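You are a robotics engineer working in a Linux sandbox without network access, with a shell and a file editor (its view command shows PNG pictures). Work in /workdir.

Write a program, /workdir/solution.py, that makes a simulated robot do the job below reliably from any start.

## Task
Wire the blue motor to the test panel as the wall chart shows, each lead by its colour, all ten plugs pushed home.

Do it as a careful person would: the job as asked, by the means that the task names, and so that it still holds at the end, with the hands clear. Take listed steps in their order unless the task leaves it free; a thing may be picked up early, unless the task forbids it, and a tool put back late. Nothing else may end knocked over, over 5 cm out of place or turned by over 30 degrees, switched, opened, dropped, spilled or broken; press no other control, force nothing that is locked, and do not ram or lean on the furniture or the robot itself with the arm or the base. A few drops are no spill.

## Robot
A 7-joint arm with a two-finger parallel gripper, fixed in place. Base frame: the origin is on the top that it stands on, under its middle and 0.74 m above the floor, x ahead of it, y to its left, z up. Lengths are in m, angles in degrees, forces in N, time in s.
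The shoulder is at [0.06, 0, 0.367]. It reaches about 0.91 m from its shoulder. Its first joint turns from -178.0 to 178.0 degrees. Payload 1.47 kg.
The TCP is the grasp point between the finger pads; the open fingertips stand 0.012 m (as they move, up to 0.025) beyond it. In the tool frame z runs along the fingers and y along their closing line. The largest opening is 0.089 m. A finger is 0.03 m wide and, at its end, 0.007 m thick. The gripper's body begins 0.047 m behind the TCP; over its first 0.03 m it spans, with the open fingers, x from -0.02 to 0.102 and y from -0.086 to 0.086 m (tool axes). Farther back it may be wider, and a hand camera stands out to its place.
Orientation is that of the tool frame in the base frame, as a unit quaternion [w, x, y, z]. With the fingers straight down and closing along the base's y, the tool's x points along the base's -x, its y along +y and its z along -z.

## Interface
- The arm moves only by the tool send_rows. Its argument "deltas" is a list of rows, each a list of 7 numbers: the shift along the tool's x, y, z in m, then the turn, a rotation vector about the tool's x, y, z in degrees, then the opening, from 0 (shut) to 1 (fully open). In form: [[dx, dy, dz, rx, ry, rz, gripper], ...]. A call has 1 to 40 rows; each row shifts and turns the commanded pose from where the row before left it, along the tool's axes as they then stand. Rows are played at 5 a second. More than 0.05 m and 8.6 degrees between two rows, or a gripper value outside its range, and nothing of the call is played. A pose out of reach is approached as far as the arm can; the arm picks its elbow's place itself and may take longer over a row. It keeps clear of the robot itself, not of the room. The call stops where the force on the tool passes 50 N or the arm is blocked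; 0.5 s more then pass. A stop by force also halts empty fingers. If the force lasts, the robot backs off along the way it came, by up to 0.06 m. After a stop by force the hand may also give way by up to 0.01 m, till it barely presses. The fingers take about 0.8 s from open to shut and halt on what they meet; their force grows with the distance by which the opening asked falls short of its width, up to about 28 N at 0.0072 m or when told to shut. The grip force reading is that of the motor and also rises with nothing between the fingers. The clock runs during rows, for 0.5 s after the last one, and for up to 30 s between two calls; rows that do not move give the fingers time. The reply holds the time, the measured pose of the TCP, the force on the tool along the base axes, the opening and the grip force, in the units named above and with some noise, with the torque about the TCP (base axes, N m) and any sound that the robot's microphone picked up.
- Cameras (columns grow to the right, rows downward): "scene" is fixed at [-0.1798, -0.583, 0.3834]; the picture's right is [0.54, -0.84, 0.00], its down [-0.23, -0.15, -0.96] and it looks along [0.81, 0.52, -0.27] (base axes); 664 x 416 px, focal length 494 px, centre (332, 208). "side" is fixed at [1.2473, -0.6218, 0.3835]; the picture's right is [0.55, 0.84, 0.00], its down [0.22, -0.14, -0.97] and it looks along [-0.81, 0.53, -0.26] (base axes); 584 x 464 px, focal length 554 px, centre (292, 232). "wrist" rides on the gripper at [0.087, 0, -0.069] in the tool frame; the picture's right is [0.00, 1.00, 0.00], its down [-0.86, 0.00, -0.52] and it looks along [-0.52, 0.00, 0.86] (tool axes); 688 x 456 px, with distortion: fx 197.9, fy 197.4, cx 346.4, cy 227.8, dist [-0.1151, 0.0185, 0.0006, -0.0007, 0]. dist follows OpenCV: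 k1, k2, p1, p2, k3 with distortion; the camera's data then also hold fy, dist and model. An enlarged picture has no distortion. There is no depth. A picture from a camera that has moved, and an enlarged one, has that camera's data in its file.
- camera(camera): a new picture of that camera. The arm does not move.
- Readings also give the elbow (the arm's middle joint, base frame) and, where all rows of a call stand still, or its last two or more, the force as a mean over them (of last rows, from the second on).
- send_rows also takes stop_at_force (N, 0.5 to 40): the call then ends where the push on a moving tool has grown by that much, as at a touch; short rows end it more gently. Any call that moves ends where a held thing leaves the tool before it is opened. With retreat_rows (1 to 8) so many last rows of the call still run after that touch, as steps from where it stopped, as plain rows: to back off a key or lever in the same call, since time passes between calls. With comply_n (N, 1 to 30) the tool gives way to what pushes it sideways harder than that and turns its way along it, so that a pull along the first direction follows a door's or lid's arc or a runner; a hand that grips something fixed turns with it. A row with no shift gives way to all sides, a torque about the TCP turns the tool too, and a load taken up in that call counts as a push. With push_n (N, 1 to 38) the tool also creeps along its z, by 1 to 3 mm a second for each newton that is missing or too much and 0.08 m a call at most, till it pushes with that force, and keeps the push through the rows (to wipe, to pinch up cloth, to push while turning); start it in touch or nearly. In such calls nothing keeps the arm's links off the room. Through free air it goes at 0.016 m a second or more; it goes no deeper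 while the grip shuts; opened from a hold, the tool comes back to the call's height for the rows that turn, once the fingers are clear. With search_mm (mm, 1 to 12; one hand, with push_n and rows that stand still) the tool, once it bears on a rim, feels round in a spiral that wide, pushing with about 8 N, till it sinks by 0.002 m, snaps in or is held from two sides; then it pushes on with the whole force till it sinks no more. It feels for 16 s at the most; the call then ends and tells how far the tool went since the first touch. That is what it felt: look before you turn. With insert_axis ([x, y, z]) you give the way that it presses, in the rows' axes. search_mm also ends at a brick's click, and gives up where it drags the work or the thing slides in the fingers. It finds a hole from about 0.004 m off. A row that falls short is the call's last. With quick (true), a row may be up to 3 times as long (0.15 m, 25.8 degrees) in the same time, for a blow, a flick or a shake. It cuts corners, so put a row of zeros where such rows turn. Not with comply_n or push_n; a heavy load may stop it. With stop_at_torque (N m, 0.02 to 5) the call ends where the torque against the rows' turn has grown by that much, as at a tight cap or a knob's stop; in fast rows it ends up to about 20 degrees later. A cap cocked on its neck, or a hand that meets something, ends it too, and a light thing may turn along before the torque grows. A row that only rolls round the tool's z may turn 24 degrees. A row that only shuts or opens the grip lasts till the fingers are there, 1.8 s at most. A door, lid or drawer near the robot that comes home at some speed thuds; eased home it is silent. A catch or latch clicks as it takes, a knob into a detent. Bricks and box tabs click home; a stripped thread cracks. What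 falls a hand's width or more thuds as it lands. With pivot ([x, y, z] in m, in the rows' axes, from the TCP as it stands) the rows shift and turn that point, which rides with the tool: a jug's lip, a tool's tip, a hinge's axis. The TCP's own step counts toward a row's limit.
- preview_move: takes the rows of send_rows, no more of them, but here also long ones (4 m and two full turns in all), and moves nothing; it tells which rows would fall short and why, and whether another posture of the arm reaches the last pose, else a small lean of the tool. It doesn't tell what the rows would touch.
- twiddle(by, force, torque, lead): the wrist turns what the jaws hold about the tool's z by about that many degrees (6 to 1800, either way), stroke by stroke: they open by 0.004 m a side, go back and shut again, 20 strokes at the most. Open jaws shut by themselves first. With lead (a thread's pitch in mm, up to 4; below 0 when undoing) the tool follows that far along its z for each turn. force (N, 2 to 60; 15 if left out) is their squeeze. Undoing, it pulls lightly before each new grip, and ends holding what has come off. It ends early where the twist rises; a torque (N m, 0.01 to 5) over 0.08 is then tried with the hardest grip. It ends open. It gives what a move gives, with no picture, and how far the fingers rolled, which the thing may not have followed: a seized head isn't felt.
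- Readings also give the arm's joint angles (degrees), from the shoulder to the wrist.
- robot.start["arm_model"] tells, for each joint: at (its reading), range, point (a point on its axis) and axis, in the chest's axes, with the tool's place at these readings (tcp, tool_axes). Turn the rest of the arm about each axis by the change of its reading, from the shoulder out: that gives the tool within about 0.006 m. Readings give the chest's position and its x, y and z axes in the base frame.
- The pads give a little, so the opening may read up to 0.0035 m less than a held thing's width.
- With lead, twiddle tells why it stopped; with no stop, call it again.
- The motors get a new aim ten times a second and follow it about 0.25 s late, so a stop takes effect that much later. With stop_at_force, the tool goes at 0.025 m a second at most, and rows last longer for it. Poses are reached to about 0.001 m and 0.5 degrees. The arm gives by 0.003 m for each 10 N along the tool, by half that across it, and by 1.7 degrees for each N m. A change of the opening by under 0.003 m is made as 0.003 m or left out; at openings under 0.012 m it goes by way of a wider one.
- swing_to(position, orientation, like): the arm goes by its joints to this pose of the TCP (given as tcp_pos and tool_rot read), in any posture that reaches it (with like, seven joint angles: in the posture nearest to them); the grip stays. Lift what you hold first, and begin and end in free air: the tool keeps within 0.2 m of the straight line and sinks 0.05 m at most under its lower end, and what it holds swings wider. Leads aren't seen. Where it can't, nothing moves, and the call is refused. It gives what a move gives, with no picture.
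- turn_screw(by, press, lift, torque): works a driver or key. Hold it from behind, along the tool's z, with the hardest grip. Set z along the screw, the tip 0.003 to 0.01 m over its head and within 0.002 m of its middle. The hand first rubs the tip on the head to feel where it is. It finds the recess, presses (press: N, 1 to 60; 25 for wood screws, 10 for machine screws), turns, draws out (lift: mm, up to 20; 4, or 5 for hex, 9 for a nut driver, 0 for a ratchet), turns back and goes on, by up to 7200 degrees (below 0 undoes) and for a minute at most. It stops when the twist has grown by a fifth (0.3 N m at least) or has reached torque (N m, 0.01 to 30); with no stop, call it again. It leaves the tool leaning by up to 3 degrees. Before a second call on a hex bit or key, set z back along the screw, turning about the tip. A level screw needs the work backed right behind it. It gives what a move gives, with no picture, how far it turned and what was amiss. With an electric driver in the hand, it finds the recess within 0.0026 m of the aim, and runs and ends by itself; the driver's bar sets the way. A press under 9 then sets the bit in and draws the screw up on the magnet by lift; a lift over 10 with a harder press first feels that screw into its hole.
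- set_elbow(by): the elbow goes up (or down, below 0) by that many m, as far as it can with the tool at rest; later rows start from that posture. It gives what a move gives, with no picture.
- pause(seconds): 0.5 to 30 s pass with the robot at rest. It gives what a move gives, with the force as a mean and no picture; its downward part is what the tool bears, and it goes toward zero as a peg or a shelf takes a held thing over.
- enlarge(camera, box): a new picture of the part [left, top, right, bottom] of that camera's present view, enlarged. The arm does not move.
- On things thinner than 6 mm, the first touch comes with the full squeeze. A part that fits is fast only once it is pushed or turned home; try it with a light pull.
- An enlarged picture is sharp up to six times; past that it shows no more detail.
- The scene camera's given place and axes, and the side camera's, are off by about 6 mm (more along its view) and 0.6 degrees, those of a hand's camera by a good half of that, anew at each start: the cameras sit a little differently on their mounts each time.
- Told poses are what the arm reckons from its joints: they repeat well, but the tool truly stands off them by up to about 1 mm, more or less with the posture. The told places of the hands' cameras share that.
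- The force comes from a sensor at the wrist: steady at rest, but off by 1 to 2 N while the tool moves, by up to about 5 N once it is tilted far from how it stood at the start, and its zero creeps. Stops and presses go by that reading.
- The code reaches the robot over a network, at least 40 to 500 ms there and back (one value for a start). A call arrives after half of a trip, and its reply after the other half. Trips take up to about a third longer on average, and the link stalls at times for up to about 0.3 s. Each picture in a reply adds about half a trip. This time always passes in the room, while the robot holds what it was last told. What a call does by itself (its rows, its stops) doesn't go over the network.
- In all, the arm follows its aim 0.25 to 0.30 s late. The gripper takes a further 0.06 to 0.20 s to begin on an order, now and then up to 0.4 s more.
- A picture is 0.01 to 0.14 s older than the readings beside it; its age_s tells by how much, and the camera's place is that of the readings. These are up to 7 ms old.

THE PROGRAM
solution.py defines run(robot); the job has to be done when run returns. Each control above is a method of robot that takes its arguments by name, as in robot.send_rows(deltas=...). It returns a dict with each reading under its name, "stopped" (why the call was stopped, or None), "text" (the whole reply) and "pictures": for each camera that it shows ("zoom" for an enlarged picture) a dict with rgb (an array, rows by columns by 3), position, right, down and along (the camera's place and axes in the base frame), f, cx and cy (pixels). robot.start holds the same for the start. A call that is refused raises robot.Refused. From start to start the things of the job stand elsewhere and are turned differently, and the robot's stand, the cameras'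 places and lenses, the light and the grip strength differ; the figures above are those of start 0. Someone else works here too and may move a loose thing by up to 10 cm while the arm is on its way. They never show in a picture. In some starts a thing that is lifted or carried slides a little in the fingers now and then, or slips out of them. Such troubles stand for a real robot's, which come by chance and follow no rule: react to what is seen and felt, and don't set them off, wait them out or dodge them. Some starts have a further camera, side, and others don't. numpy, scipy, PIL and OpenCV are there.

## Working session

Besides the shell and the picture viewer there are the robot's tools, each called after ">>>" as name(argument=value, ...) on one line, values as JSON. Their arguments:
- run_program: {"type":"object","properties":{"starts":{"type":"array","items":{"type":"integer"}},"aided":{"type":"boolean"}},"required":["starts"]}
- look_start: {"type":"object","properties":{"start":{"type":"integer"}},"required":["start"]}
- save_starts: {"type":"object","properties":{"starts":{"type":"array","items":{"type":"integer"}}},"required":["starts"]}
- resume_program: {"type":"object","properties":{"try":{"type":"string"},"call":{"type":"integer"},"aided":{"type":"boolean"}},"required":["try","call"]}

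Start 0 reads:
clock: 0.0
tcp_pos: [0.3477, -0.3054, 0.4086]
tool_rot: [0.001, 0.001, 1.0, 0.0]
force: [0.0, 0.0, 0.0]
torque: [0.0, 0.0, 0.0]
finger_gap: 0.0889
gripper_force: 0.2
joint angles: [-41.5, -11.7, -4.7, 115.9, -0.9, 75.7, 134.2]
elbow: [0.051, 0.0021, 0.665]
chest position: [-0.0001, -0.0, 0.3671]
chest axes: [[1.0, 0.0, 0.0], [0.0, 1.0, 0.0], [0.0, 0.0, 1.0]]
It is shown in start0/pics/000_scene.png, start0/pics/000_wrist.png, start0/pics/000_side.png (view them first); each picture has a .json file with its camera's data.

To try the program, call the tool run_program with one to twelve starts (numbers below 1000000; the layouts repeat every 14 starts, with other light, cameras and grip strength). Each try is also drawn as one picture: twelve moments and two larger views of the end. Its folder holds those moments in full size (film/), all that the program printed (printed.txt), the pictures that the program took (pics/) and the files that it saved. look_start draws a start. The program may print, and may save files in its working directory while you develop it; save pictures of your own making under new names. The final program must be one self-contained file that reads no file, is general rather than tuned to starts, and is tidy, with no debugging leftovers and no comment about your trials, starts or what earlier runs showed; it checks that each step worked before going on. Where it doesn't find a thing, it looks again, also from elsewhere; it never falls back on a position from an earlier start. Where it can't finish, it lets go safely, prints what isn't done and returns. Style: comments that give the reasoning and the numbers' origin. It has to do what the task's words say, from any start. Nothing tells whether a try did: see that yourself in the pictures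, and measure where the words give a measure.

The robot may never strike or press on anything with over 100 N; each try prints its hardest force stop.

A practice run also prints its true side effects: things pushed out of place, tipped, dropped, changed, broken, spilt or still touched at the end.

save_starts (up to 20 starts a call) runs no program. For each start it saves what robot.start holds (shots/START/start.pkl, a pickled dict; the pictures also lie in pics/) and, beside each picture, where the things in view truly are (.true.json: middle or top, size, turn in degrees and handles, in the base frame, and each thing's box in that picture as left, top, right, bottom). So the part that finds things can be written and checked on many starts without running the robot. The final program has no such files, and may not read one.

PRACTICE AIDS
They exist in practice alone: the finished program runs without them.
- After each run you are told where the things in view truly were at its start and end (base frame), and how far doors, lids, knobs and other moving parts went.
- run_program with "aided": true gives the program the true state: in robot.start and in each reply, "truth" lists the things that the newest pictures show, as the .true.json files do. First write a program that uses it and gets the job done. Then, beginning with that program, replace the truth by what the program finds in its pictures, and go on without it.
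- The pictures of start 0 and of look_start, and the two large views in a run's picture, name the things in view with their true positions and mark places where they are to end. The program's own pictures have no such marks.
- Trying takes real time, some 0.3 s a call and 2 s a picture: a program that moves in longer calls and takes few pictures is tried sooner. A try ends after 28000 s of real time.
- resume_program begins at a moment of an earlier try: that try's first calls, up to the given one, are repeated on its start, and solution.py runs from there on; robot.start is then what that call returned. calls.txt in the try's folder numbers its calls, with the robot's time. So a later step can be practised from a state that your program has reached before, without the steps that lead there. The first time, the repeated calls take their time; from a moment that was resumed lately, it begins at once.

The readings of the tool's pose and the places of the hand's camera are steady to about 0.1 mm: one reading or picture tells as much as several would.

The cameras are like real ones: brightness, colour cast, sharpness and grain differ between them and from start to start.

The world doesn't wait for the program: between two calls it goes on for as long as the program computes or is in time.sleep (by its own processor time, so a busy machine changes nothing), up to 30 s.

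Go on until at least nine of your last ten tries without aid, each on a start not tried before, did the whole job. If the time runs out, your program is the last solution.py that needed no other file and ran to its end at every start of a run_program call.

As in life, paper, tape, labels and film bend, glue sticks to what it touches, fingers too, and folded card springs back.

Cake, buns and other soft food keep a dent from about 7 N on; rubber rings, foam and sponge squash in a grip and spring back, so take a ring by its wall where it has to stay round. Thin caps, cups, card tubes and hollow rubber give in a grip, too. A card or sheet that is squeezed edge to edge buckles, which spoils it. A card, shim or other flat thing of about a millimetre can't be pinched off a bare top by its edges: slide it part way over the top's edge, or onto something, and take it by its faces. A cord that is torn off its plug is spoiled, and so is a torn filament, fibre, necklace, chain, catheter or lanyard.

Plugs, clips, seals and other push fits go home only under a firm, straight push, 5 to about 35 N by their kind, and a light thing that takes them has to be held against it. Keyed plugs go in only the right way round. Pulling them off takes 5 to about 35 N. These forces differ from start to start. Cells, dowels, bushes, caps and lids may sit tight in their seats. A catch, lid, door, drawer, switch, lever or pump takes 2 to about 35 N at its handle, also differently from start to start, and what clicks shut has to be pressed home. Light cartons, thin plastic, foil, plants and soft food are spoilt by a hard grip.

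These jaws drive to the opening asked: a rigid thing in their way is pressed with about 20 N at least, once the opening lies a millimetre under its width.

```bash
cd /workdir; ls -laR . | head -50; cat start0/pics/*.json | head -150; nproc; free -g; python3 -V
```

```text
.:
total 16
drwxr-xr-x  4 agent agent 4096 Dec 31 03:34 .
drwxr-xr-x 22 root  root  4096 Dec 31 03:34 ..
drwxr-xr-x  2 agent agent 4096 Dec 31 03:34 pics
drwxr-xr-x  3 agent agent 4096 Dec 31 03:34 start0

./pics:
total 8
drwxr-xr-x 2 agent agent 4096 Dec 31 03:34 .
drwxr-xr-x 4 agent agent 4096 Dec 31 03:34 ..

./start0:
total 12
drwxr-xr-x 3 agent agent 4096 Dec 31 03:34 .
drwxr-xr-x 4 agent agent 4096 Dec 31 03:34 ..
drwxr-xr-x 2 agent agent 4096 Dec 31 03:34 pics

./start0/pics:
total 1200
drwxr-xr-x 2 agent agent   4096 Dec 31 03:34 .
drwxr-xr-x 3 agent agent   4096 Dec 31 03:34 ..
-rw-r--r-- 1 agent agent    199 Jan  1  1970 000_scene.json
-rw-r--r-- 1 agent agent 368044 Jan  1  1970 000_scene.png
-rw-r--r-- 1 agent agent    198 Jan  1  1970 000_side.json
-rw-r--r-- 1 agent agent 450615 Jan  1  1970 000_side.png
-rw-r--r-- 1 agent agent    277 Jan  1  1970 000_wrist.json
-rw-r--r-- 1 agent agent 383512 Jan  1  1970 000_wrist.png
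{"position": [-0.1798, -0.583, 0.3834], "right": [0.5382, -0.8428, 0.0], "down": [-0.2295, -0.1466, -0.9622], "along": [0.8109, 0.5179, -0.2723], "f": 493.8, "cx": 332.0, "cy": 208.0, "age_s": 0.031}{"position": [1.2473, -0.6218, 0.3835], "right": [0.5465, 0.8374, 0.0], "down": [0.2192, -0.1431, -0.9651], "along": [-0.8082, 0.5275, -0.2618], "f": 553.7, "cx": 292.0, "cy": 232.0, "age_s": 0.035}{"position": [0.2609, -0.3052, 0.4767], "right": [0.0017, 1.0, -0.0003], "down": [0.8553, -0.0012, 0.5181], "along": [0.5181, -0.0012, -0.8553], "f": 197.9, "cx": 346.4, "cy": 227.8, "fy": 197.4, "dist": [-0.1151, 0.0185, 0.0006, -0.0007, 0], "model": "radial", "age_s": 0.035}2
               total        used        free      shared  buff/cache   available
Mem:               3           0           3           0           0           3
Swap:              0           0           0
Python 3.13.15
```

View /workdir/start0/pics/000_scene.png

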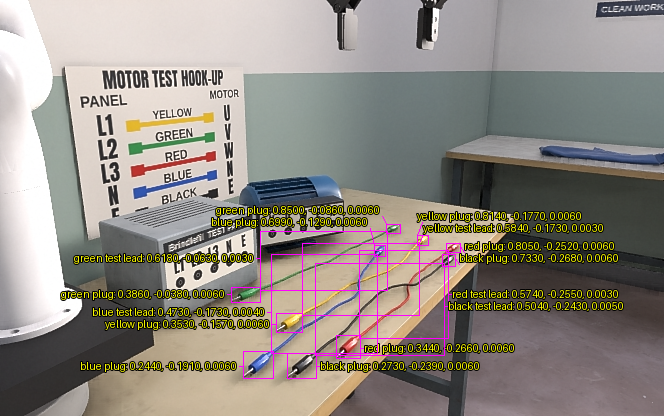

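View /workdir/start0/pics/000_wrist.png

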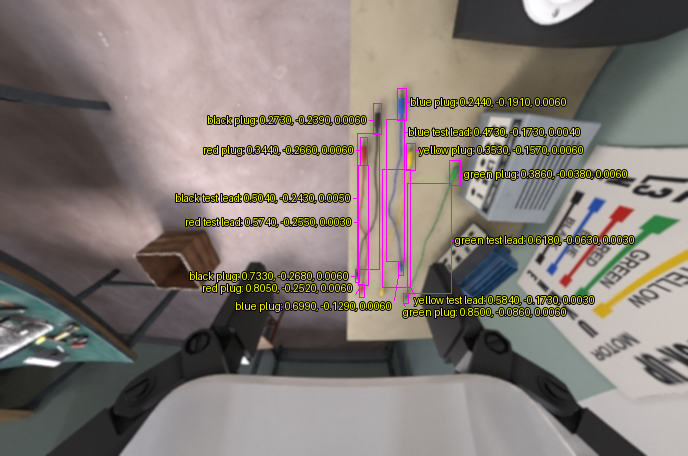

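View /workdir/start0/pics/000_side.png

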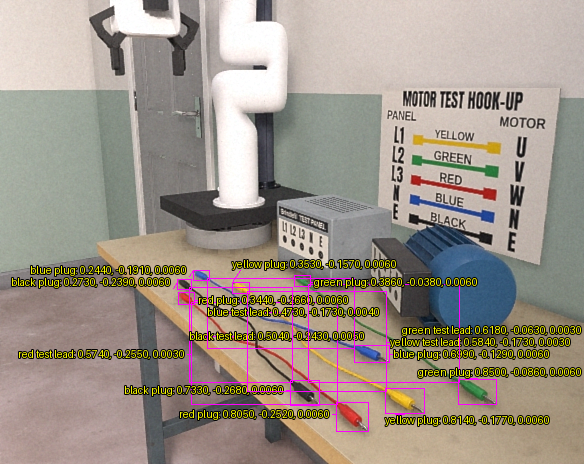

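>>> save_starts(starts=[0,1,2,3,4,5,6,7,8,9,10,11,12,13,14,15,16,17,18,19])

```text
shots/0: start.pkl, pics/000_scene.true.json, pics/000_wrist.true.json, pics/000_side.true.json
shots/1: start.pkl, pics/000_scene.true.json, pics/000_wrist.true.json, pics/000_side.true.json
shots/2: start.pkl, pics/000_scene.true.json, pics/000_wrist.true.json, pics/000_side.true.json
shots/3: start.pkl, pics/000_scene.true.json, pics/000_wrist.true.json, pics/000_side.true.json
shots/4: start.pkl, pics/000_scene.true.json, pics/000_wrist.true.json, pics/000_side.true.json
shots/5: start.pkl, pics/000_scene.true.json, pics/000_wrist.true.json, pics/000_side.true.json
shots/6: start.pkl, pics/000_scene.true.json, pics/000_wrist.true.json, pics/000_side.true.json
shots/7: start.pkl, pics/000_scene.true.json, pics/000_wrist.true.json, pics/000_side.true.json
shots/8: start.pkl, pics/000_scene.true.json, pics/000_wrist.true.json, pics/000_side.true.json
shots/9: start.pkl, pics/000_scene.true.json, pics/000_wrist.true.json, pics/000_side.true.json
shots/10: start.pkl, pics/000_scene.true.json, pics/000_wrist.true.json, pics/000_side.true.json
shots/11: start.pkl, pics/000_scene.true.json, pics/000_wrist.true.json, pics/000_side.true.json
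shots/12: start.pkl, pics/000_scene.true.json, pics/000_wrist.true.json, pics/000_side.true.json
shots/13: start.pkl, pics/000_scene.true.json, pics/000_wrist.true.json, pics/000_side.true.json
shots/14: start.pkl, pics/000_scene.true.json, pics/000_wrist.true.json, pics/000_side.true.json
shots/15: start.pkl, pics/000_scene.true.json, pics/000_wrist.true.json, pics/000_side.true.json
shots/16: start.pkl, pics/000_scene.true.json, pics/000_wrist.true.json, pics/000_side.true.json
shots/17: start.pkl, pics/000_scene.true.json, pics/000_wrist.true.json, pics/000_side.true.json
shots/18: start.pkl, pics/000_scene.true.json, pics/000_wrist.true.json, pics/000_side.true.json
shots/19: start.pkl, pics/000_scene.true.json, pics/000_wrist.true.json, pics/000_side.true.json
```

```bash
cd /workdir; ls -R shots | head -40; cat shots/0/pics/*scene.true.json; pip list 2>/dev/null
```

```text
shots:
0
1
10
11
12
13
14
15
16
17
18
19
2
3
4
5
6
7
8
9

shots/0:
pics
start.pkl

shots/0/pics:
000_scene.json
000_scene.png
000_scene.true.json
000_side.json
000_side.png
000_side.true.json
000_wrist.json
000_wrist.png
000_wrist.true.json

shots/1:
pics
start.pkl
{"time_s": 0.0, "things": [{"name": "red test lead", "centre": [0.574, -0.255, 0.003], "corners": [[0.372, -0.265, 0.007], [0.777, -0.25, 0.007], [0.777, -0.25, 0.007], [0.372, -0.265, 0.007]], "top_z": 0.007, "box": [359, 250, 448, 338]}, {"name": "red plug", "centre": [0.344, -0.266, 0.006], "size": [0.013, 0.013, 0.06], "yaw": -88.0, "tilt": 90, "foot_top_z": [0.0, 0.013], "box": [336, 335, 360, 358]}, {"name": "red plug", "centre": [0.805, -0.252, 0.006], "size": [0.013, 0.013, 0.06], "yaw": -98.0, "tilt": 90, "foot_top_z": [0.0, 0.013], "box": [446, 243, 460, 252]}, {"name": "black test lead", "centre": [0.504, -0.243, 0.005],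 "corners": [[0.705, -0.268, 0.006], [0.705, -0.268, 0.006], [0.301, -0.239, 0.006], [0.301, -0.239, 0.006]], "top_z": 0.011, "box": [315, 263, 444, 355]}, {"name": "black plug", "centre": [0.273, -0.239, 0.006], "size": [0.013, 0.013, 0.06], "yaw": 90.0, "tilt": 90, "foot_top_z": [-0.003, 0.016], "box": [287, 353, 316, 378]}, {"name": "black plug", "centre": [0.733, -0.268, 0.006], "size": [0.013, 0.013, 0.06], "yaw": -91.0, "tilt": 90, "foot_top_z": [-0.003, 0.016], "box": [442, 254, 455, 266]}, {"name": "yellow test lead", "centre": [0.584, -0.173, 0.003], "corners": [[0.786, -0.178, 0.007], [0.786, -0.178, 0.007], [0.381, -0.157, 0.007], [0.381, -0.157, 0.007]], "top_z": 0.007, "box": [302, 243, 419, 315]}, {"name": "yellow plug", "centre": [0.353, -0.157, 0.006], "size": [0.013, 0.013, 0.06], "yaw": -105.0, "tilt": 90, "foot_top_z": [0.0, 0.013], "box": [276, 313, 302, 332]}, {"name": "yellow plug", "centre": [0.814, -0.177, 0.006], "size": [0.013, 0.013, 0.06], "yaw": -150.0, "tilt": 90, "foot_top_z": [0.0, 0.013], "box": [417, 235, 428, 245]}, {"name": "blue test lead", "centre": [0.473, -0.173, 0.004], "corners": [[0.271, -0.188, 0.007], [0.672, -0.134, 0.007], [0.672, -0.134, 0.007], [0.271, -0.188, 0.007]], "top_z": 0.007, "box": [271, 254, 377, 353]}, {"name": "blue plug", "centre": [0.244, -0.191, 0.006], "size": [0.013, 0.013, 0.06], "yaw": 92.0, "tilt": 90, "foot_top_z": [0.0, 0.013], "box": [243, 351, 273, 378]}, {"name": "blue plug", "centre": [0.699, -0.129, 0.006], "size": [0.013, 0.013, 0.06], "yaw": -79.0, "tilt": 90, "foot_top_z": [0.0, 0.013], "box": [374, 245, 385, 256]}, {"name": "green test lead", "centre": [0.618, -0.063, 0.003], "corners": [[0.822, -0.084, 0.006], [0.822, -0.084, 0.006], [0.414, -0.041, 0.006], [0.414, -0.041, 0.006]], "top_z":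 0.006, "box": [260, 231, 387, 290]}, {"name": "green plug", "centre": [0.386, -0.038, 0.006], "size": [0.013, 0.013, 0.06], "yaw": -153.0, "tilt": 90, "foot_top_z": [0.0, 0.013], "box": [231, 287, 260, 302]}, {"name": "green plug", "centre": [0.85, -0.086, 0.006], "size": [0.013, 0.013, 0.06], "yaw": -116.0, "tilt": 90, "foot_top_z": [0.0, 0.013], "box": [386, 224, 400, 233]}]}
```

```bash
cd /workdir; python3 -c "
import pickle
d=pickle.load(open('shots/0/start.pkl','rb'))
for k,v in d.items():
    if k=='pictures':
        for c,p in v.items(): print(c,{a:(b if a!='rgb' else b.shape) for a,b in p.items()})
    else: print(k,v)
for s in range(20):
    d=pickle.load(open(f'shots/{s}/start.pkl','rb'))
    print(s,d['tcp_pos'],d['tool_rot'],[(c,p['rgb'].shape,p['f'],p['position']) for c,p in d['pictures'].items()], d['pictures']['wrist'].get('dist'))
"
python3 -c "
import cv2,scipy,numpy,PIL; print(cv2.__version__,scipy.__version__,numpy.__version__,PIL.__version__)"
python3 -c "import matplotlib; print(matplotlib.__version__)"; python3 -c "import torch"; python3 -c "import sklearn"; python3 -c "import skimage"; which gcc g++ cc; fc-list | head
mkdir -p v; python3 -c "
from PIL import Image
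for cam in ['scene','side','wrist']:
  for g in range(2):
    W=Image.new('RGB',(700*3,480*3))
    for i in range(7):
        s=g*7+i
        im=Image.open(f'shots/{s}/pics/000_{cam}.png')
        W.paste(im,((i%3)*700,(i//3)*480))
    W.save(f'v/m_{cam}{g}.png')
"
```

```text
stopped None
text clock: 0.0
tcp_pos: [0.3477, -0.3054, 0.4086]
tool_rot: [0.001, 0.001, 1.0, 0.0]
force: [0.0, 0.0, 0.0]
torque: [0.0, 0.0, 0.0]
finger_gap: 0.0889
gripper_force: 0.2
joint angles: [-41.5, -11.7, -4.7, 115.9, -0.9, 75.7, 134.2]
elbow: [0.051, 0.0021, 0.665]
chest position: [-0.0001, -0.0, 0.3671]
chest axes: [[1.0, 0.0, 0.0], [0.0, 1.0, 0.0], [0.0, 0.0, 1.0]]
clock 0.0
tcp_pos [0.3477, -0.3054, 0.4086]
tool_rot [0.001, 0.001, 1.0, 0.0]
force [0.0, 0.0, 0.0]
torque [0.0, 0.0, 0.0]
finger_gap 0.0889
gripper_force 0.2
joint angles [-41.5, -11.7, -4.7, 115.9, -0.9, 75.7, 134.2]
elbow [0.051, 0.0021, 0.665]
chest position [-0.0001, -0.0, 0.3671]
chest axes [[1.0, 0.0, 0.0], [0.0, 1.0, 0.0], [0.0, 0.0, 1.0]]
scene {'position': array([-0.1798, -0.583 ,  0.3834]), 'right': array([ 0.5382, -0.8428,  0.    ]), 'down': array([-0.2295, -0.1466, -0.9622]), 'along': array([ 0.8109,  0.5179, -0.2723]), 'f': 493.8, 'cx': 332.0, 'cy': 208.0, 'age_s': 0.031, 'rgb': (416, 664, 3)}
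wrist {'position': array([ 0.2609, -0.3052,  0.4767]), 'right': array([ 1.7e-03,  1.0e+00, -3.0e-04]), 'down': array([ 0.8553, -0.0012,  0.5181]), 'along': array([ 0.5181, -0.0012, -0.8553]), 'f': 197.9, 'cx': 346.4, 'cy': 227.8, 'fy': 197.4, 'dist': array([-0.1151,  0.0185,  0.0006, -0.0007,  0.    ]), 'model': 'radial', 'age_s': 0.035, 'rgb': (456, 688, 3)}
side {'position': array([ 1.2473, -0.6218,  0.3835]), 'right': array([0.5465, 0.8374, 0.    ]), 'down': array([ 0.2192, -0.1431, -0.9651]), 'along': array([-0.8082,  0.5275, -0.2618]), 'f': 553.7, 'cx': 292.0, 'cy': 232.0, 'age_s': 0.035, 'rgb': (464, 584, 3)}
arm_model {'at': [-41.54, -11.66, -4.69, 115.89, -0.93, 75.71, 134.15], 'range': [[-175.0, 175.0], [-116.0, 118.0], [-175.0, 175.0], [-3.0, 181.0], [-175.0, 175.0], [-95.0, 178.0], [-175.0, 175.0]], 'point': [[0.06, 0.0, 0.0], [0.06, 0.0, 0.0], [0.0157, 0.0393, 0.287], [0.0512, 0.0021, 0.2976], [0.2946, -0.2509, 0.2883], [0.2946, -0.2509, 0.2883], [0.3475, -0.3055, 0.1913]], 'axis': [[0.0, 0.0, 1.0], [0.6632, 0.7485, 0.0], [-0.1513, 0.1341, 0.9794], [0.7208, 0.6929, 0.0165], [0.6746, -0.6959, -0.2464], [0.7182, 0.6959, 0.0008], [0.0009, 0.0002, -1.0]], 'slides': [False, False, False, False, False, False, False], 'tcp': [0.3477, -0.3054, 0.0415], 'tool_axes': [[-1.0, 0.001, -0.0009], [0.001, 1.0, 0.0002], [0.0009, 0.0002, -1.0]]}
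0 [0.3477, -0.3054, 0.4086] [0.001, 0.001, 1.0, 0.0] [('scene', (416, 664, 3), 493.8, array([-0.1798, -0.583 ,  0.3834])), ('wrist', (456, 688, 3), 197.9, array([ 0.2609, -0.3052,  0.4767])), ('side', (464, 584, 3), 553.7, array([ 1.2473, -0.6218,  0.3835]))] [-0.1151  0.0185  0.0006 -0.0007  0.    ]
1 [0.3644, 0.1444, 0.3477] [0.002, -0.002, 1.0, 0.0] [('scene', (416, 664, 3), 488.8, array([-0.085 ,  0.6487,  0.4827])), ('wrist', (456, 688, 3), 197.9, array([0.2777, 0.1439, 0.4155])), ('side', (464, 584, 3), 506.0, array([1.3069, 0.4324, 0.4826]))] [-0.1151  0.0185  0.0006 -0.0007  0.    ]
2 [0.432, -0.1647, 0.3935] [0.0, 0.002, 1.0, 0.001] [('scene', (416, 664, 3), 464.6, array([ 0.4811, -1.2   ,  0.4011])), ('wrist', (456, 688, 3), 197.9, array([ 0.3457, -0.1646,  0.4619])), ('side', (464, 584, 3), 509.0, array([-0.4781, -0.1907,  0.4011]))] [-0.1151  0.0185  0.0006 -0.0007  0.    ]
3 [0.3433, -0.3099, 0.4235] [0.0, 0.001, 1.0, 0.0] [('scene', (416, 664, 3), 471.7, array([-0.044 , -0.5949,  0.4216])), ('wrist', (456, 688, 3), 197.9, array([ 0.2568, -0.3101,  0.4921])), ('side', (464, 584, 3), 499.5, array([ 1.3372, -0.3797,  0.4215]))] [-0.1151  0.0185  0.0006 -0.0007  0.    ]
4 [-0.0129, 0.3915, 0.3954] [-0.001, 0.001, 1.0, 0.0] [('scene', (416, 664, 3), 469.8, array([ 0.3178, -0.4435,  0.4669])), ('wrist', (456, 688, 3), 197.9, array([-0.0995,  0.3917,  0.4637])), ('side', (464, 584, 3), 488.6, array([1.1366, 0.6737, 0.4667]))] [-0.1151  0.0185  0.0006 -0.0007  0.    ]
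5 [0.006, 0.4415, 0.3459] [0.0, 0.0, 1.0, 0.0] [('scene', (416, 664, 3), 455.6, array([1.1913, 0.5484, 0.4888])), ('wrist', (456, 688, 3), 197.9, array([-0.0806,  0.4415,  0.414 ])), ('side', (464, 584, 3), 637.4, array([1.894 , 0.6711, 0.7202]))] [-0.1151  0.0185  0.0006 -0.0007  0.    ]
6 [0.3757, -0.2704, 0.4176] [0.0, 0.002, 1.0, -0.001] [('scene', (416, 664, 3), 450.1, array([ 1.225 , -0.4838,  0.6515])), ('wrist', (456, 688, 3), 197.9, array([ 0.2896, -0.2699,  0.4851])), ('side', (464, 584, 3), 497.7, array([-0.1686, -0.5692,  0.4483]))] [-0.1151  0.0185  0.0006 -0.0007  0.    ]
7 [0.3354, -0.2655, 0.3317] [0.0, 0.0, 1.0, 0.0] [('scene', (416, 664, 3), 464.9, array([ 0.3755, -1.1012,  0.6794])), ('wrist', (456, 688, 3), 197.9, array([ 0.249 , -0.2653,  0.3998])), ('side', (464, 584, 3), 513.9, array([-0.4888, -0.2762,  0.4119]))] [-0.1151  0.0185  0.0006 -0.0007  0.    ]
8 [0.3677, 0.1348, 0.3555] [0.0, 0.001, 1.0, 0.0] [('scene', (416, 664, 3), 484.8, array([ 1.1933, -0.6056,  0.4107])), ('wrist', (456, 688, 3), 197.9, array([0.2811, 0.1349, 0.4237])), ('side', (464, 584, 3), 507.9, array([-0.1974, -0.5754,  0.4106]))] [-0.1151  0.0185  0.0006 -0.0007  0.    ]
9 [0.2817, -0.3231, 0.3793] [-0.001, -0.001, 1.0, 0.0] [('scene', (416, 664, 3), 504.7, array([-0.3704, -0.3853,  0.6989])), ('wrist', (456, 688, 3), 197.9, array([ 0.1952, -0.3235,  0.4478])), ('side', (464, 584, 3), 529.6, array([ 0.479 , -1.2353,  0.3828]))] [-0.1151  0.0185  0.0006 -0.0007  0.    ]
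10 [0.4502, 0.057, 0.3751] [0.0, 0.0, 1.0, -0.001] [('scene', (416, 664, 3), 486.0, array([1.329 , 0.4302, 0.3659])), ('wrist', (456, 688, 3), 197.9, array([0.3635, 0.0571, 0.4434])), ('side', (464, 584, 3), 564.5, array([-0.1028,  0.6778,  0.3661]))] [-0.1151  0.0185  0.0006 -0.0007  0.    ]
11 [0.3584, -0.2003, 0.4104] [0.0, 0.0, 1.0, 0.0] [('scene', (416, 664, 3), 442.8, array([ 1.1048, -0.5638,  0.7108])), ('wrist', (456, 688, 3), 197.9, array([ 0.2716, -0.2006,  0.4787])), ('side', (464, 584, 3), 515.9, array([-0.2184, -0.5332,  0.35  ]))] [-0.1151  0.0185  0.0006 -0.0007  0.    ]
12 [0.0642, 0.3866, 0.3958] [-0.002, 0.002, 1.0, -0.001] [('scene', (416, 664, 3), 477.6, array([ 0.2312, -0.4387,  0.3914])), ('wrist', (456, 688, 3), 197.9, array([-0.0225,  0.3868,  0.4645])), ('side', (464, 584, 3), 535.6, array([1.2553, 0.5246, 0.3914]))] [-0.1151  0.0185  0.0006 -0.0007  0.    ]
13 [0.3829, -0.0468, 0.3684] [0.0, 0.0, 1.0, 0.0] [('scene', (416, 664, 3), 506.2, array([1.1166, 0.3006, 0.6908])), ('wrist', (456, 688, 3), 197.9, array([ 0.2963, -0.0466,  0.4369])), ('side', (464, 584, 3), 637.4, array([1.4792, 0.8031, 0.3917]))] [-0.1151  0.0185  0.0006 -0.0007  0.    ]
14 [0.4385, -0.0876, 0.4024] [-0.001, 0.001, 1.0, 0.0] [('scene', (416, 664, 3), 449.6, array([-0.001 , -0.4132,  0.8371])), ('wrist', (456, 688, 3), 197.9, array([ 0.352 , -0.0874,  0.4708])), ('side', (464, 584, 3), 637.4, array([-0.3974, -0.8405,  0.5291]))] [-0.1151  0.0185  0.0006 -0.0007  0.    ]
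15 [0.4094, 0.2996, 0.3384] [0.0, 0.0, 1.0, 0.0] [('scene', (416, 664, 3), 457.8, array([1.2346, 0.5129, 0.5531])), ('wrist', (456, 688, 3), 197.9, array([0.3228, 0.2998, 0.4067])), ('side', (464, 584, 3), 563.5, array([-0.1671,  0.5763,  0.4139]))] [-0.1151  0.0185  0.0006 -0.0007  0.    ]
16 [0.0438, -0.3651, 0.3562] [0.0, 0.0, 1.0, 0.0] [('scene', (416, 664, 3), 568.4, array([-0.4883, -0.3116,  0.4343])), ('wrist', (456, 688, 3), 197.9, array([-0.043 , -0.365 ,  0.4247])), ('side', (464, 584, 3), 498.7, array([ 0.5966, -1.1632,  0.4344]))] [-0.1151  0.0185  0.0006 -0.0007  0.    ]
17 [0.3342, -0.2024, 0.3343] [0.0, 0.001, 1.0, 0.0] [('scene', (416, 664, 3), 518.9, array([-0.1106, -0.5275,  0.3811])), ('wrist', (456, 688, 3), 197.9, array([ 0.2471, -0.2022,  0.4025])), ('side', (464, 584, 3), 494.6, array([ 1.2796, -0.4541,  0.4783]))] [-0.1151  0.0185  0.0006 -0.0007  0.    ]
18 [0.2735, 0.3096, 0.3744] [0.0, 0.0, 1.0, 0.0] [('scene', (416, 664, 3), 473.6, array([ 0.1983, -0.4048,  0.5374])), ('wrist', (456, 688, 3), 197.9, array([0.1869, 0.3097, 0.4429])), ('side', (464, 584, 3), 493.1, array([1.1466, 0.5485, 0.5374]))] [-0.1151  0.0185  0.0006 -0.0007  0.    ]
19 [0.0987, 0.42, 0.3324] [0.0, 0.0, 1.0, 0.0] [('scene', (416, 664, 3), 449.6, array([1.1477, 0.6612, 0.531 ])), ('wrist', (456, 688, 3), 197.9, array([0.0121, 0.4196, 0.4007])), ('side', (464, 584, 3), 539.4, array([ 0.3062, -0.4571,  0.3514]))] [-0.1151  0.0185  0.0006 -0.0007  0.    ]
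4.12.0 1.16.1 2.3.5 12.3.0Traceback (most recent call last):
  File "<string>", line 1, in <module>
    import matplotlib; print(matplotlib.__version__)
    ^^^^^^^^^^^^^^^^^
ModuleNotFoundError: No module named 'matplotlib'
Traceback (most recent call last):
  File "<string>", line 1, in <module>
    import torch
ModuleNotFoundError: No module named 'torch'
Traceback (most recent call last):
  File "<string>", line 1, in <module>
    import sklearn
ModuleNotFoundError: No module named 'sklearn'
Traceback (most recent call last):
  File "<string>", line 1, in <module>
    import skimage
ModuleNotFoundError: No module named 'skimage'
which: no gcc in (/usr/local/sbin:/usr/local/bin:/usr/sbin:/usr/bin:/sbin:/bin)
which: no g++ in (/usr/local/sbin:/usr/local/bin:/usr/sbin:/usr/bin:/sbin:/bin)
which: no cc in (/usr/local/sbin:/usr/local/bin:/usr/sbin:/usr/bin:/sbin:/bin)
bash: fc-list: command not found
```

View /workdir/v/m_scene0.png

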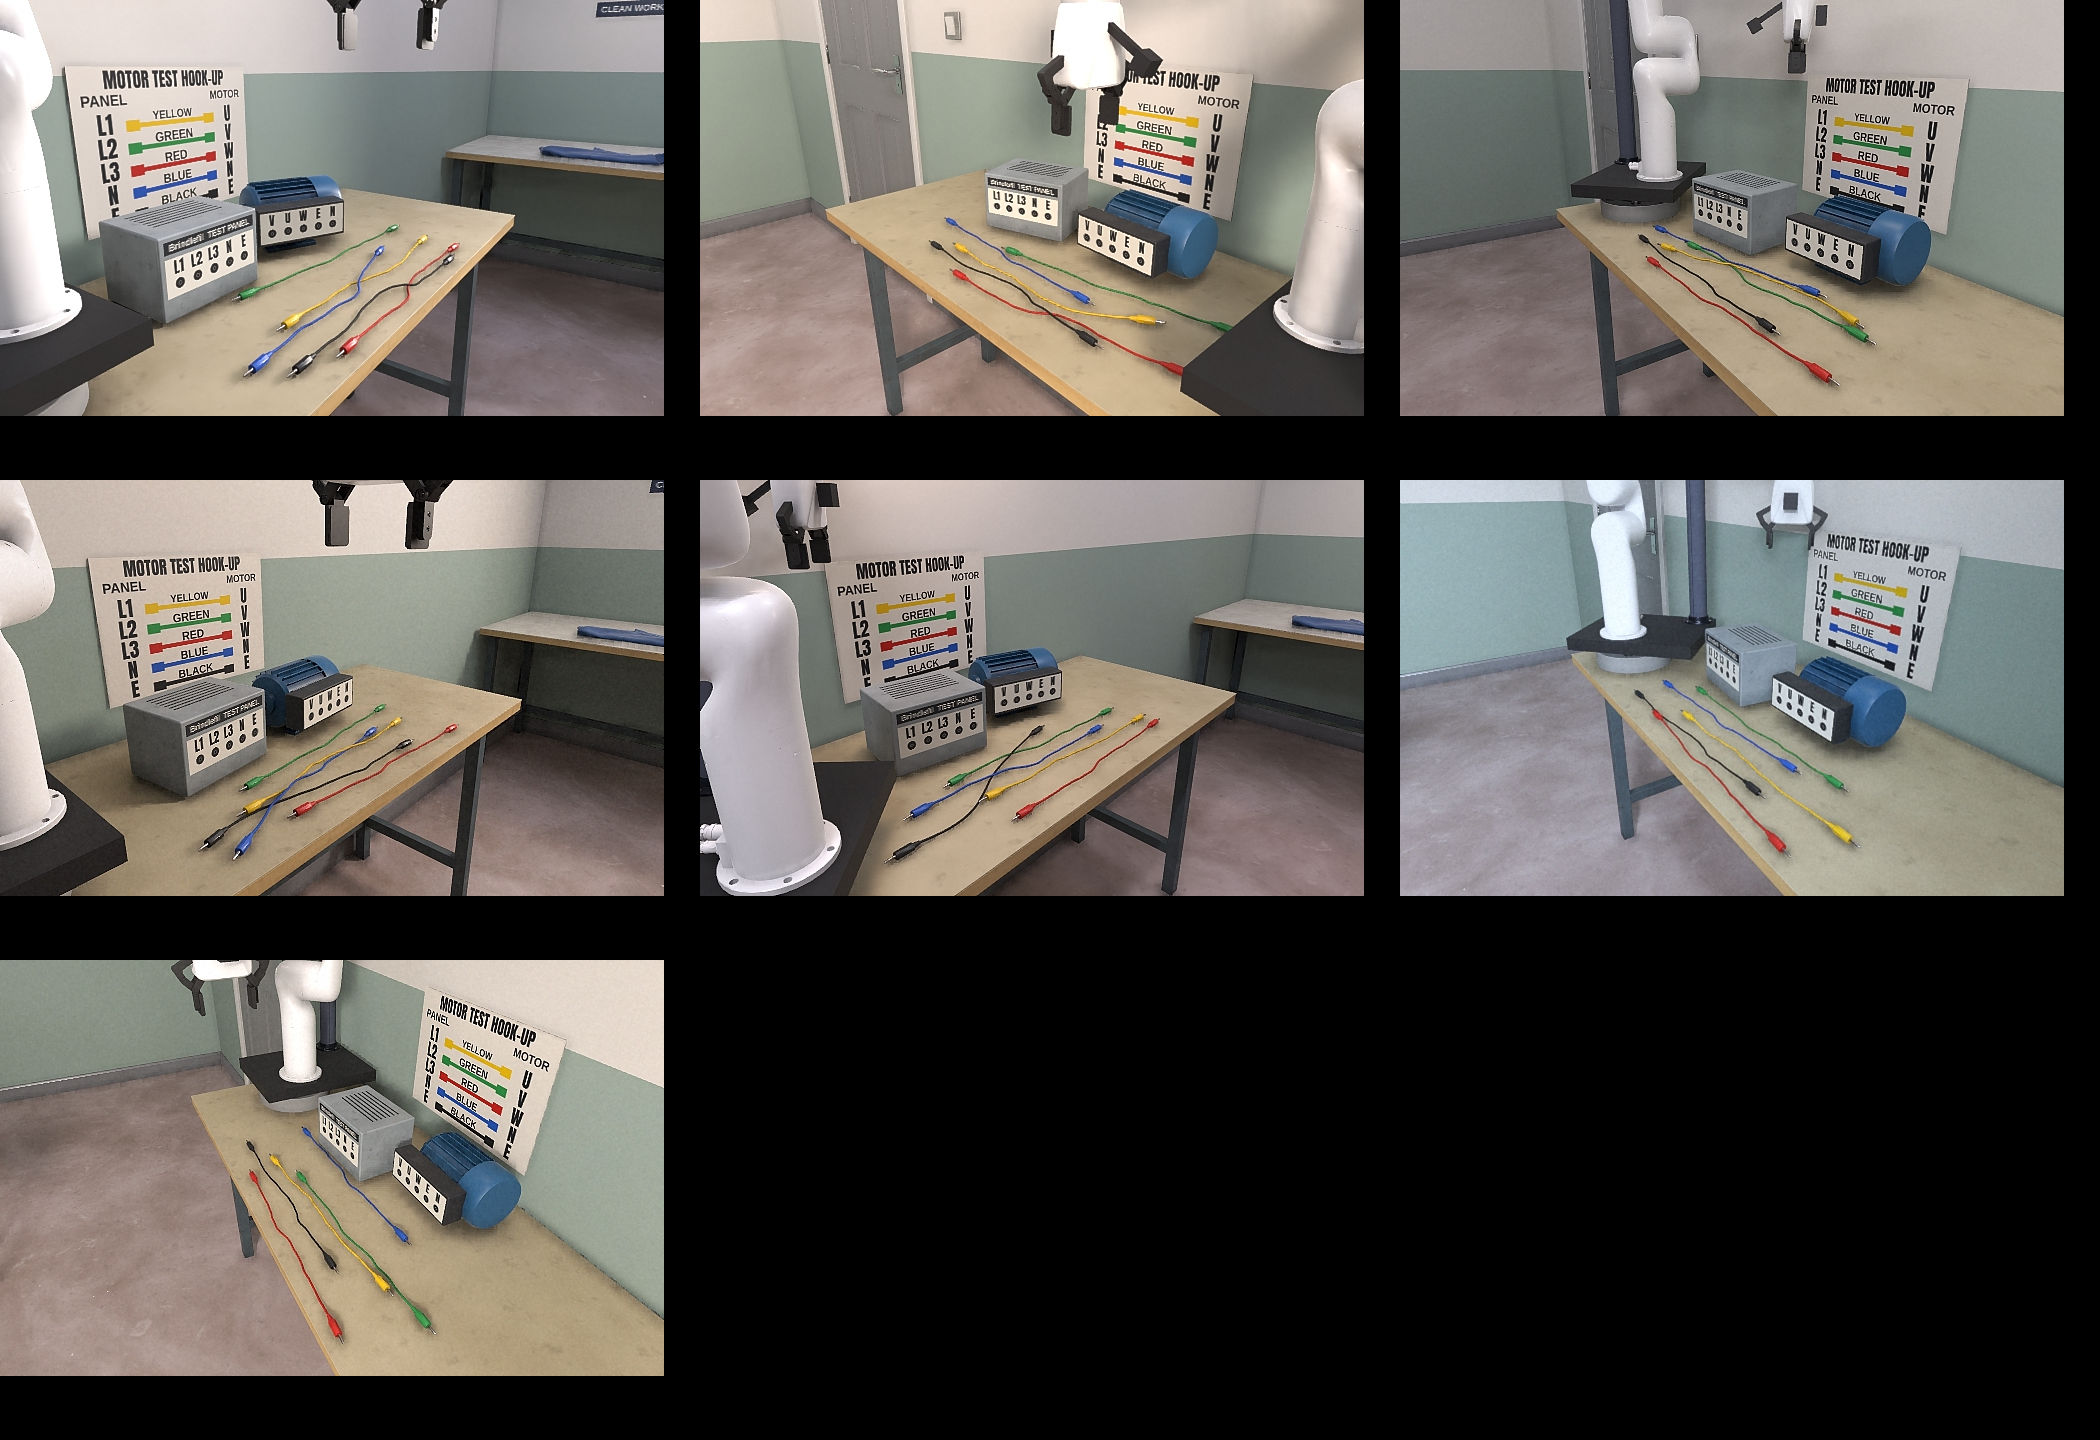

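View /workdir/v/m_scene1.png

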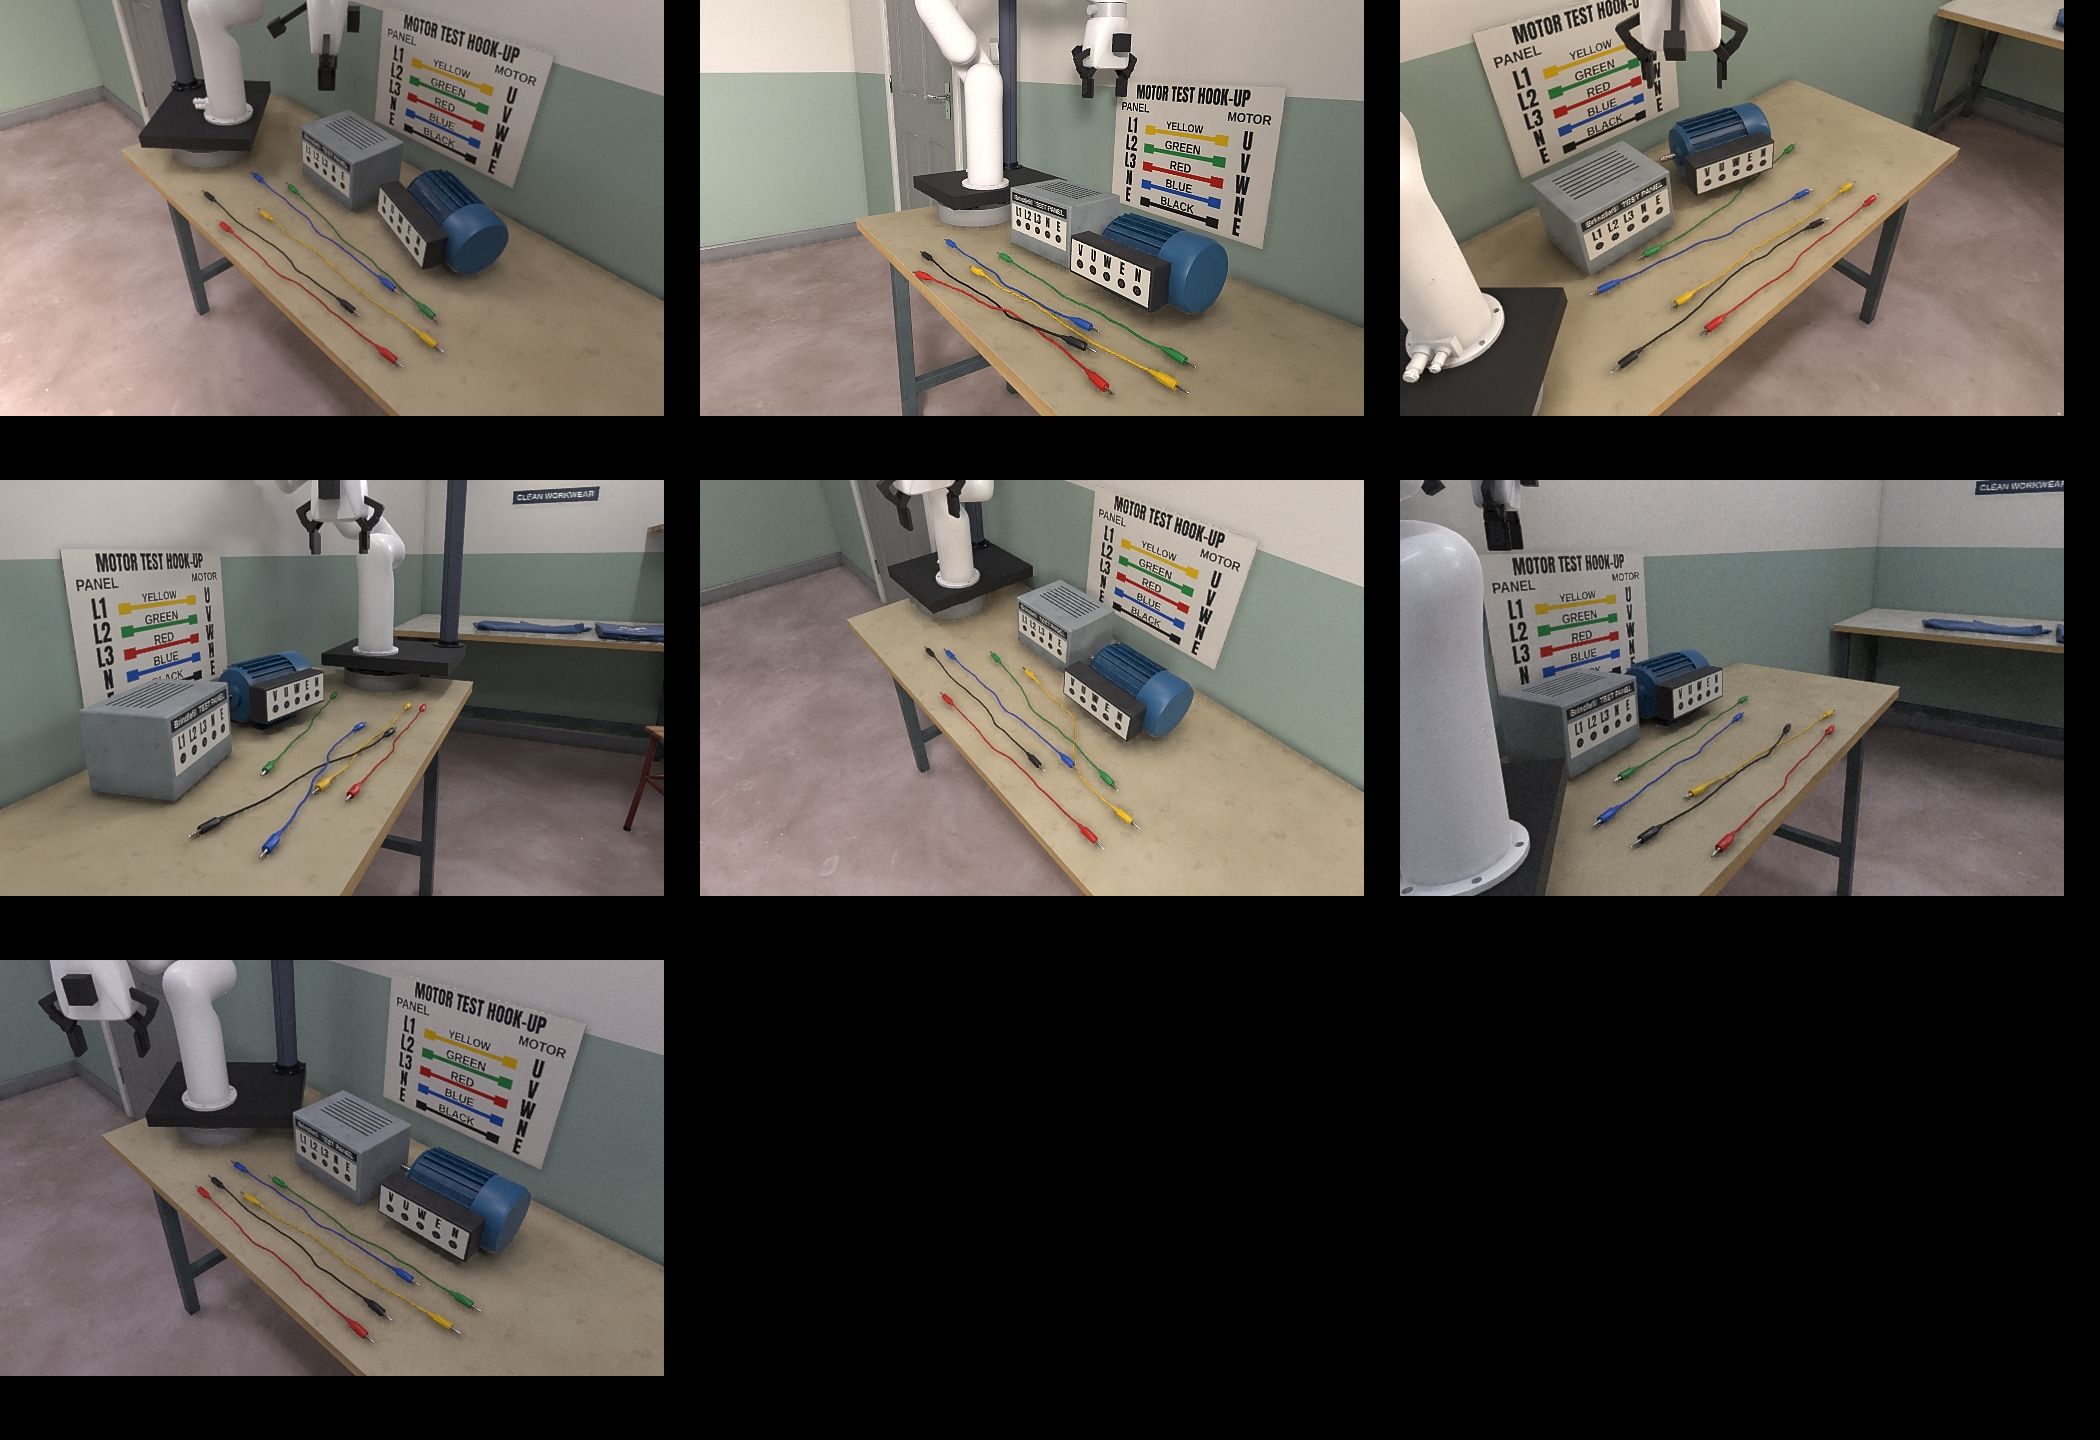

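```bash
cd /workdir; python3 -c "
import json,numpy as np
for s in range(20):
    T={}
    for c in ['scene','side','wrist']:
        for t in json.load(open(f'shots/{s}/pics/000_{c}.true.json'))['things']:
            T[(t['name'],tuple(t['centre']))]=t
    print(s,' '.join(f'{k[0][:3]}({k[1][0]:.3f},{k[1][1]:.3f},{k[1][2]:.3f})' for k in T if 'plug' in k[0]), set(k[0] for k in T if 'plug' not in k[0] and 'lead' not in k[0]))
"
```

```text
0 red(0.344,-0.266,0.006) red(0.805,-0.252,0.006) bla(0.273,-0.239,0.006) bla(0.733,-0.268,0.006) yel(0.353,-0.157,0.006) yel(0.814,-0.177,0.006) blu(0.244,-0.191,0.006) blu(0.699,-0.129,0.006) gre(0.386,-0.038,0.006) gre(0.850,-0.086,0.006) set()
1 red(0.647,0.190,0.006) red(0.193,0.115,0.006) bla(0.793,0.153,0.006) bla(0.330,0.157,0.007) yel(0.746,0.119,0.006) yel(0.300,0.045,0.006) blu(0.885,0.053,0.006) blu(0.420,0.075,0.006) gre(0.655,0.047,0.006) gre(0.195,-0.030,0.006) {'rewound blue motor'}
2 red(0.160,-0.347,0.006) red(0.508,-0.656,0.006) bla(0.093,-0.226,0.006) bla(0.424,-0.553,0.006) yel(0.163,-0.266,0.006) yel(0.554,-0.507,0.006) blu(0.109,-0.155,0.006) blu(0.491,-0.421,0.006) gre(0.218,-0.245,0.006) gre(0.564,-0.552,0.006) {'grey test panel'}
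3 red(0.411,-0.136,0.006) red(0.876,-0.157,0.006) bla(0.273,-0.095,0.006) bla(0.735,-0.125,0.006) yel(0.362,-0.072,0.006) yel(0.824,-0.041,0.006) blu(0.291,-0.140,0.006) blu(0.740,-0.033,0.006) gre(0.411,-0.014,0.006) gre(0.874,0.039,0.006) set()
4 red(0.342,0.205,0.006) red(0.660,0.545,0.006) bla(0.163,0.116,0.007) bla(0.384,0.517,0.006) yel(0.288,0.260,0.006) yel(0.632,0.574,0.006) blu(0.168,0.215,0.006) blu(0.519,0.518,0.006) gre(0.218,0.308,0.006) gre(0.562,0.618,0.006) {'grey test panel'}
5 red(0.329,0.191,0.006) red(0.672,0.506,0.006) bla(0.236,0.110,0.006) bla(0.553,0.452,0.006) yel(0.316,0.259,0.006) yel(0.634,0.600,0.006) blu(0.161,0.158,0.006) blu(0.471,0.505,0.006) gre(0.181,0.253,0.006) gre(0.505,0.589,0.006) {'grey test panel'}
6 red(0.360,-0.257,0.006) red(0.826,-0.269,0.006) bla(0.227,-0.221,0.006) bla(0.693,-0.212,0.006) yel(0.317,-0.187,0.006) yel(0.782,-0.150,0.006) blu(0.226,-0.058,0.006) blu(0.692,-0.049,0.006) gre(0.412,-0.154,0.006) gre(0.877,-0.129,0.006) set()
7 red(0.113,-0.343,0.006) red(0.460,-0.654,0.006) bla(0.050,-0.236,0.006) bla(0.390,-0.554,0.006) yel(0.196,-0.297,0.006) yel(0.531,-0.621,0.006) blu(0.154,-0.152,0.006) blu(0.468,-0.497,0.006) gre(0.246,-0.194,0.006) gre(0.536,-0.559,0.006) {'grey test panel'}
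8 red(0.324,-0.290,0.006) red(0.780,-0.221,0.006) bla(0.232,-0.244,0.006) bla(0.692,-0.186,0.007) yel(0.364,-0.188,0.006) yel(0.828,-0.142,0.006) blu(0.188,-0.166,0.006) blu(0.653,-0.141,0.006) gre(0.331,-0.103,0.006) gre(0.797,-0.087,0.006) {'grey test panel'}
9 red(0.138,-0.355,0.006) red(0.465,-0.687,0.006) bla(0.072,-0.224,0.006) bla(0.390,-0.563,0.006) yel(0.192,-0.302,0.006) yel(0.509,-0.643,0.006) blu(0.220,-0.162,0.006) blu(0.487,-0.544,0.006) gre(0.308,-0.231,0.006) gre(0.663,-0.531,0.006) {'grey test panel'}
10 red(0.686,0.178,0.006) red(0.220,0.177,0.006) bla(0.856,0.031,0.006) bla(0.409,0.153,0.006) yel(0.685,0.124,0.006) yel(0.219,0.140,0.006) blu(0.860,0.133,0.006) blu(0.400,0.083,0.006) gre(0.661,0.009,0.006) gre(0.201,-0.065,0.006) {'rewound blue motor'}
11 red(0.392,-0.247,0.006) red(0.857,-0.233,0.006) bla(0.204,-0.189,0.006) bla(0.670,-0.204,0.006) yel(0.441,-0.039,0.006) yel(0.871,-0.157,0.006) blu(0.246,-0.153,0.006) blu(0.712,-0.152,0.006) gre(0.332,-0.066,0.006) gre(0.793,-0.122,0.006) set()
12 red(0.342,0.096,0.006) red(0.655,0.442,0.006) bla(0.243,0.140,0.006) bla(0.567,0.472,0.007) yel(0.329,0.246,0.006) yel(0.694,0.536,0.006) blu(0.186,0.202,0.006) blu(0.480,0.564,0.006) gre(0.217,0.332,0.006) gre(0.523,0.684,0.006) {'grey test panel'}
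13 red(0.292,0.019,0.006) red(0.628,0.342,0.006) bla(0.258,0.041,0.006) bla(0.587,0.372,0.006) yel(0.310,0.121,0.006) yel(0.612,0.476,0.006) blu(0.201,0.082,0.006) blu(0.517,0.425,0.006) gre(0.254,0.174,0.006) gre(0.568,0.518,0.006) set()
14 red(0.344,-0.266,0.006) red(0.805,-0.252,0.006) bla(0.273,-0.239,0.006) bla(0.733,-0.268,0.006) yel(0.353,-0.157,0.006) yel(0.814,-0.177,0.006) blu(0.244,-0.191,0.006) blu(0.699,-0.129,0.006) gre(0.386,-0.038,0.006) gre(0.850,-0.086,0.006) {'grey test panel'}
15 red(0.647,0.190,0.006) red(0.193,0.115,0.006) bla(0.793,0.153,0.006) bla(0.330,0.157,0.007) yel(0.746,0.119,0.006) yel(0.300,0.045,0.006) blu(0.885,0.053,0.006) blu(0.420,0.075,0.006) gre(0.655,0.047,0.006) gre(0.195,-0.030,0.006) set()
16 red(0.160,-0.347,0.006) red(0.508,-0.656,0.006) bla(0.093,-0.226,0.006) bla(0.424,-0.553,0.006) yel(0.163,-0.266,0.006) yel(0.554,-0.507,0.006) blu(0.109,-0.155,0.006) blu(0.491,-0.421,0.006) gre(0.218,-0.245,0.006) gre(0.564,-0.552,0.006) {'grey test panel'}
17 red(0.411,-0.136,0.006) red(0.876,-0.157,0.006) bla(0.273,-0.095,0.006) bla(0.735,-0.124,0.006) yel(0.362,-0.072,0.006) yel(0.824,-0.041,0.006) blu(0.291,-0.140,0.006) blu(0.740,-0.032,0.006) gre(0.411,-0.014,0.006) gre(0.874,0.039,0.006) {'grey test panel'}
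18 red(0.342,0.205,0.006) red(0.660,0.545,0.006) bla(0.163,0.116,0.007) bla(0.384,0.517,0.006) yel(0.288,0.260,0.006) yel(0.632,0.574,0.006) blu(0.168,0.215,0.006) blu(0.519,0.519,0.006) gre(0.218,0.308,0.006) gre(0.562,0.618,0.006) {'grey test panel'}
19 red(0.329,0.191,0.006) red(0.672,0.506,0.006) bla(0.236,0.110,0.006) bla(0.553,0.452,0.006) yel(0.316,0.259,0.006) yel(0.634,0.601,0.006) blu(0.161,0.158,0.006) blu(0.471,0.505,0.006) gre(0.181,0.253,0.006) gre(0.505,0.589,0.006) {'grey test panel'}
```

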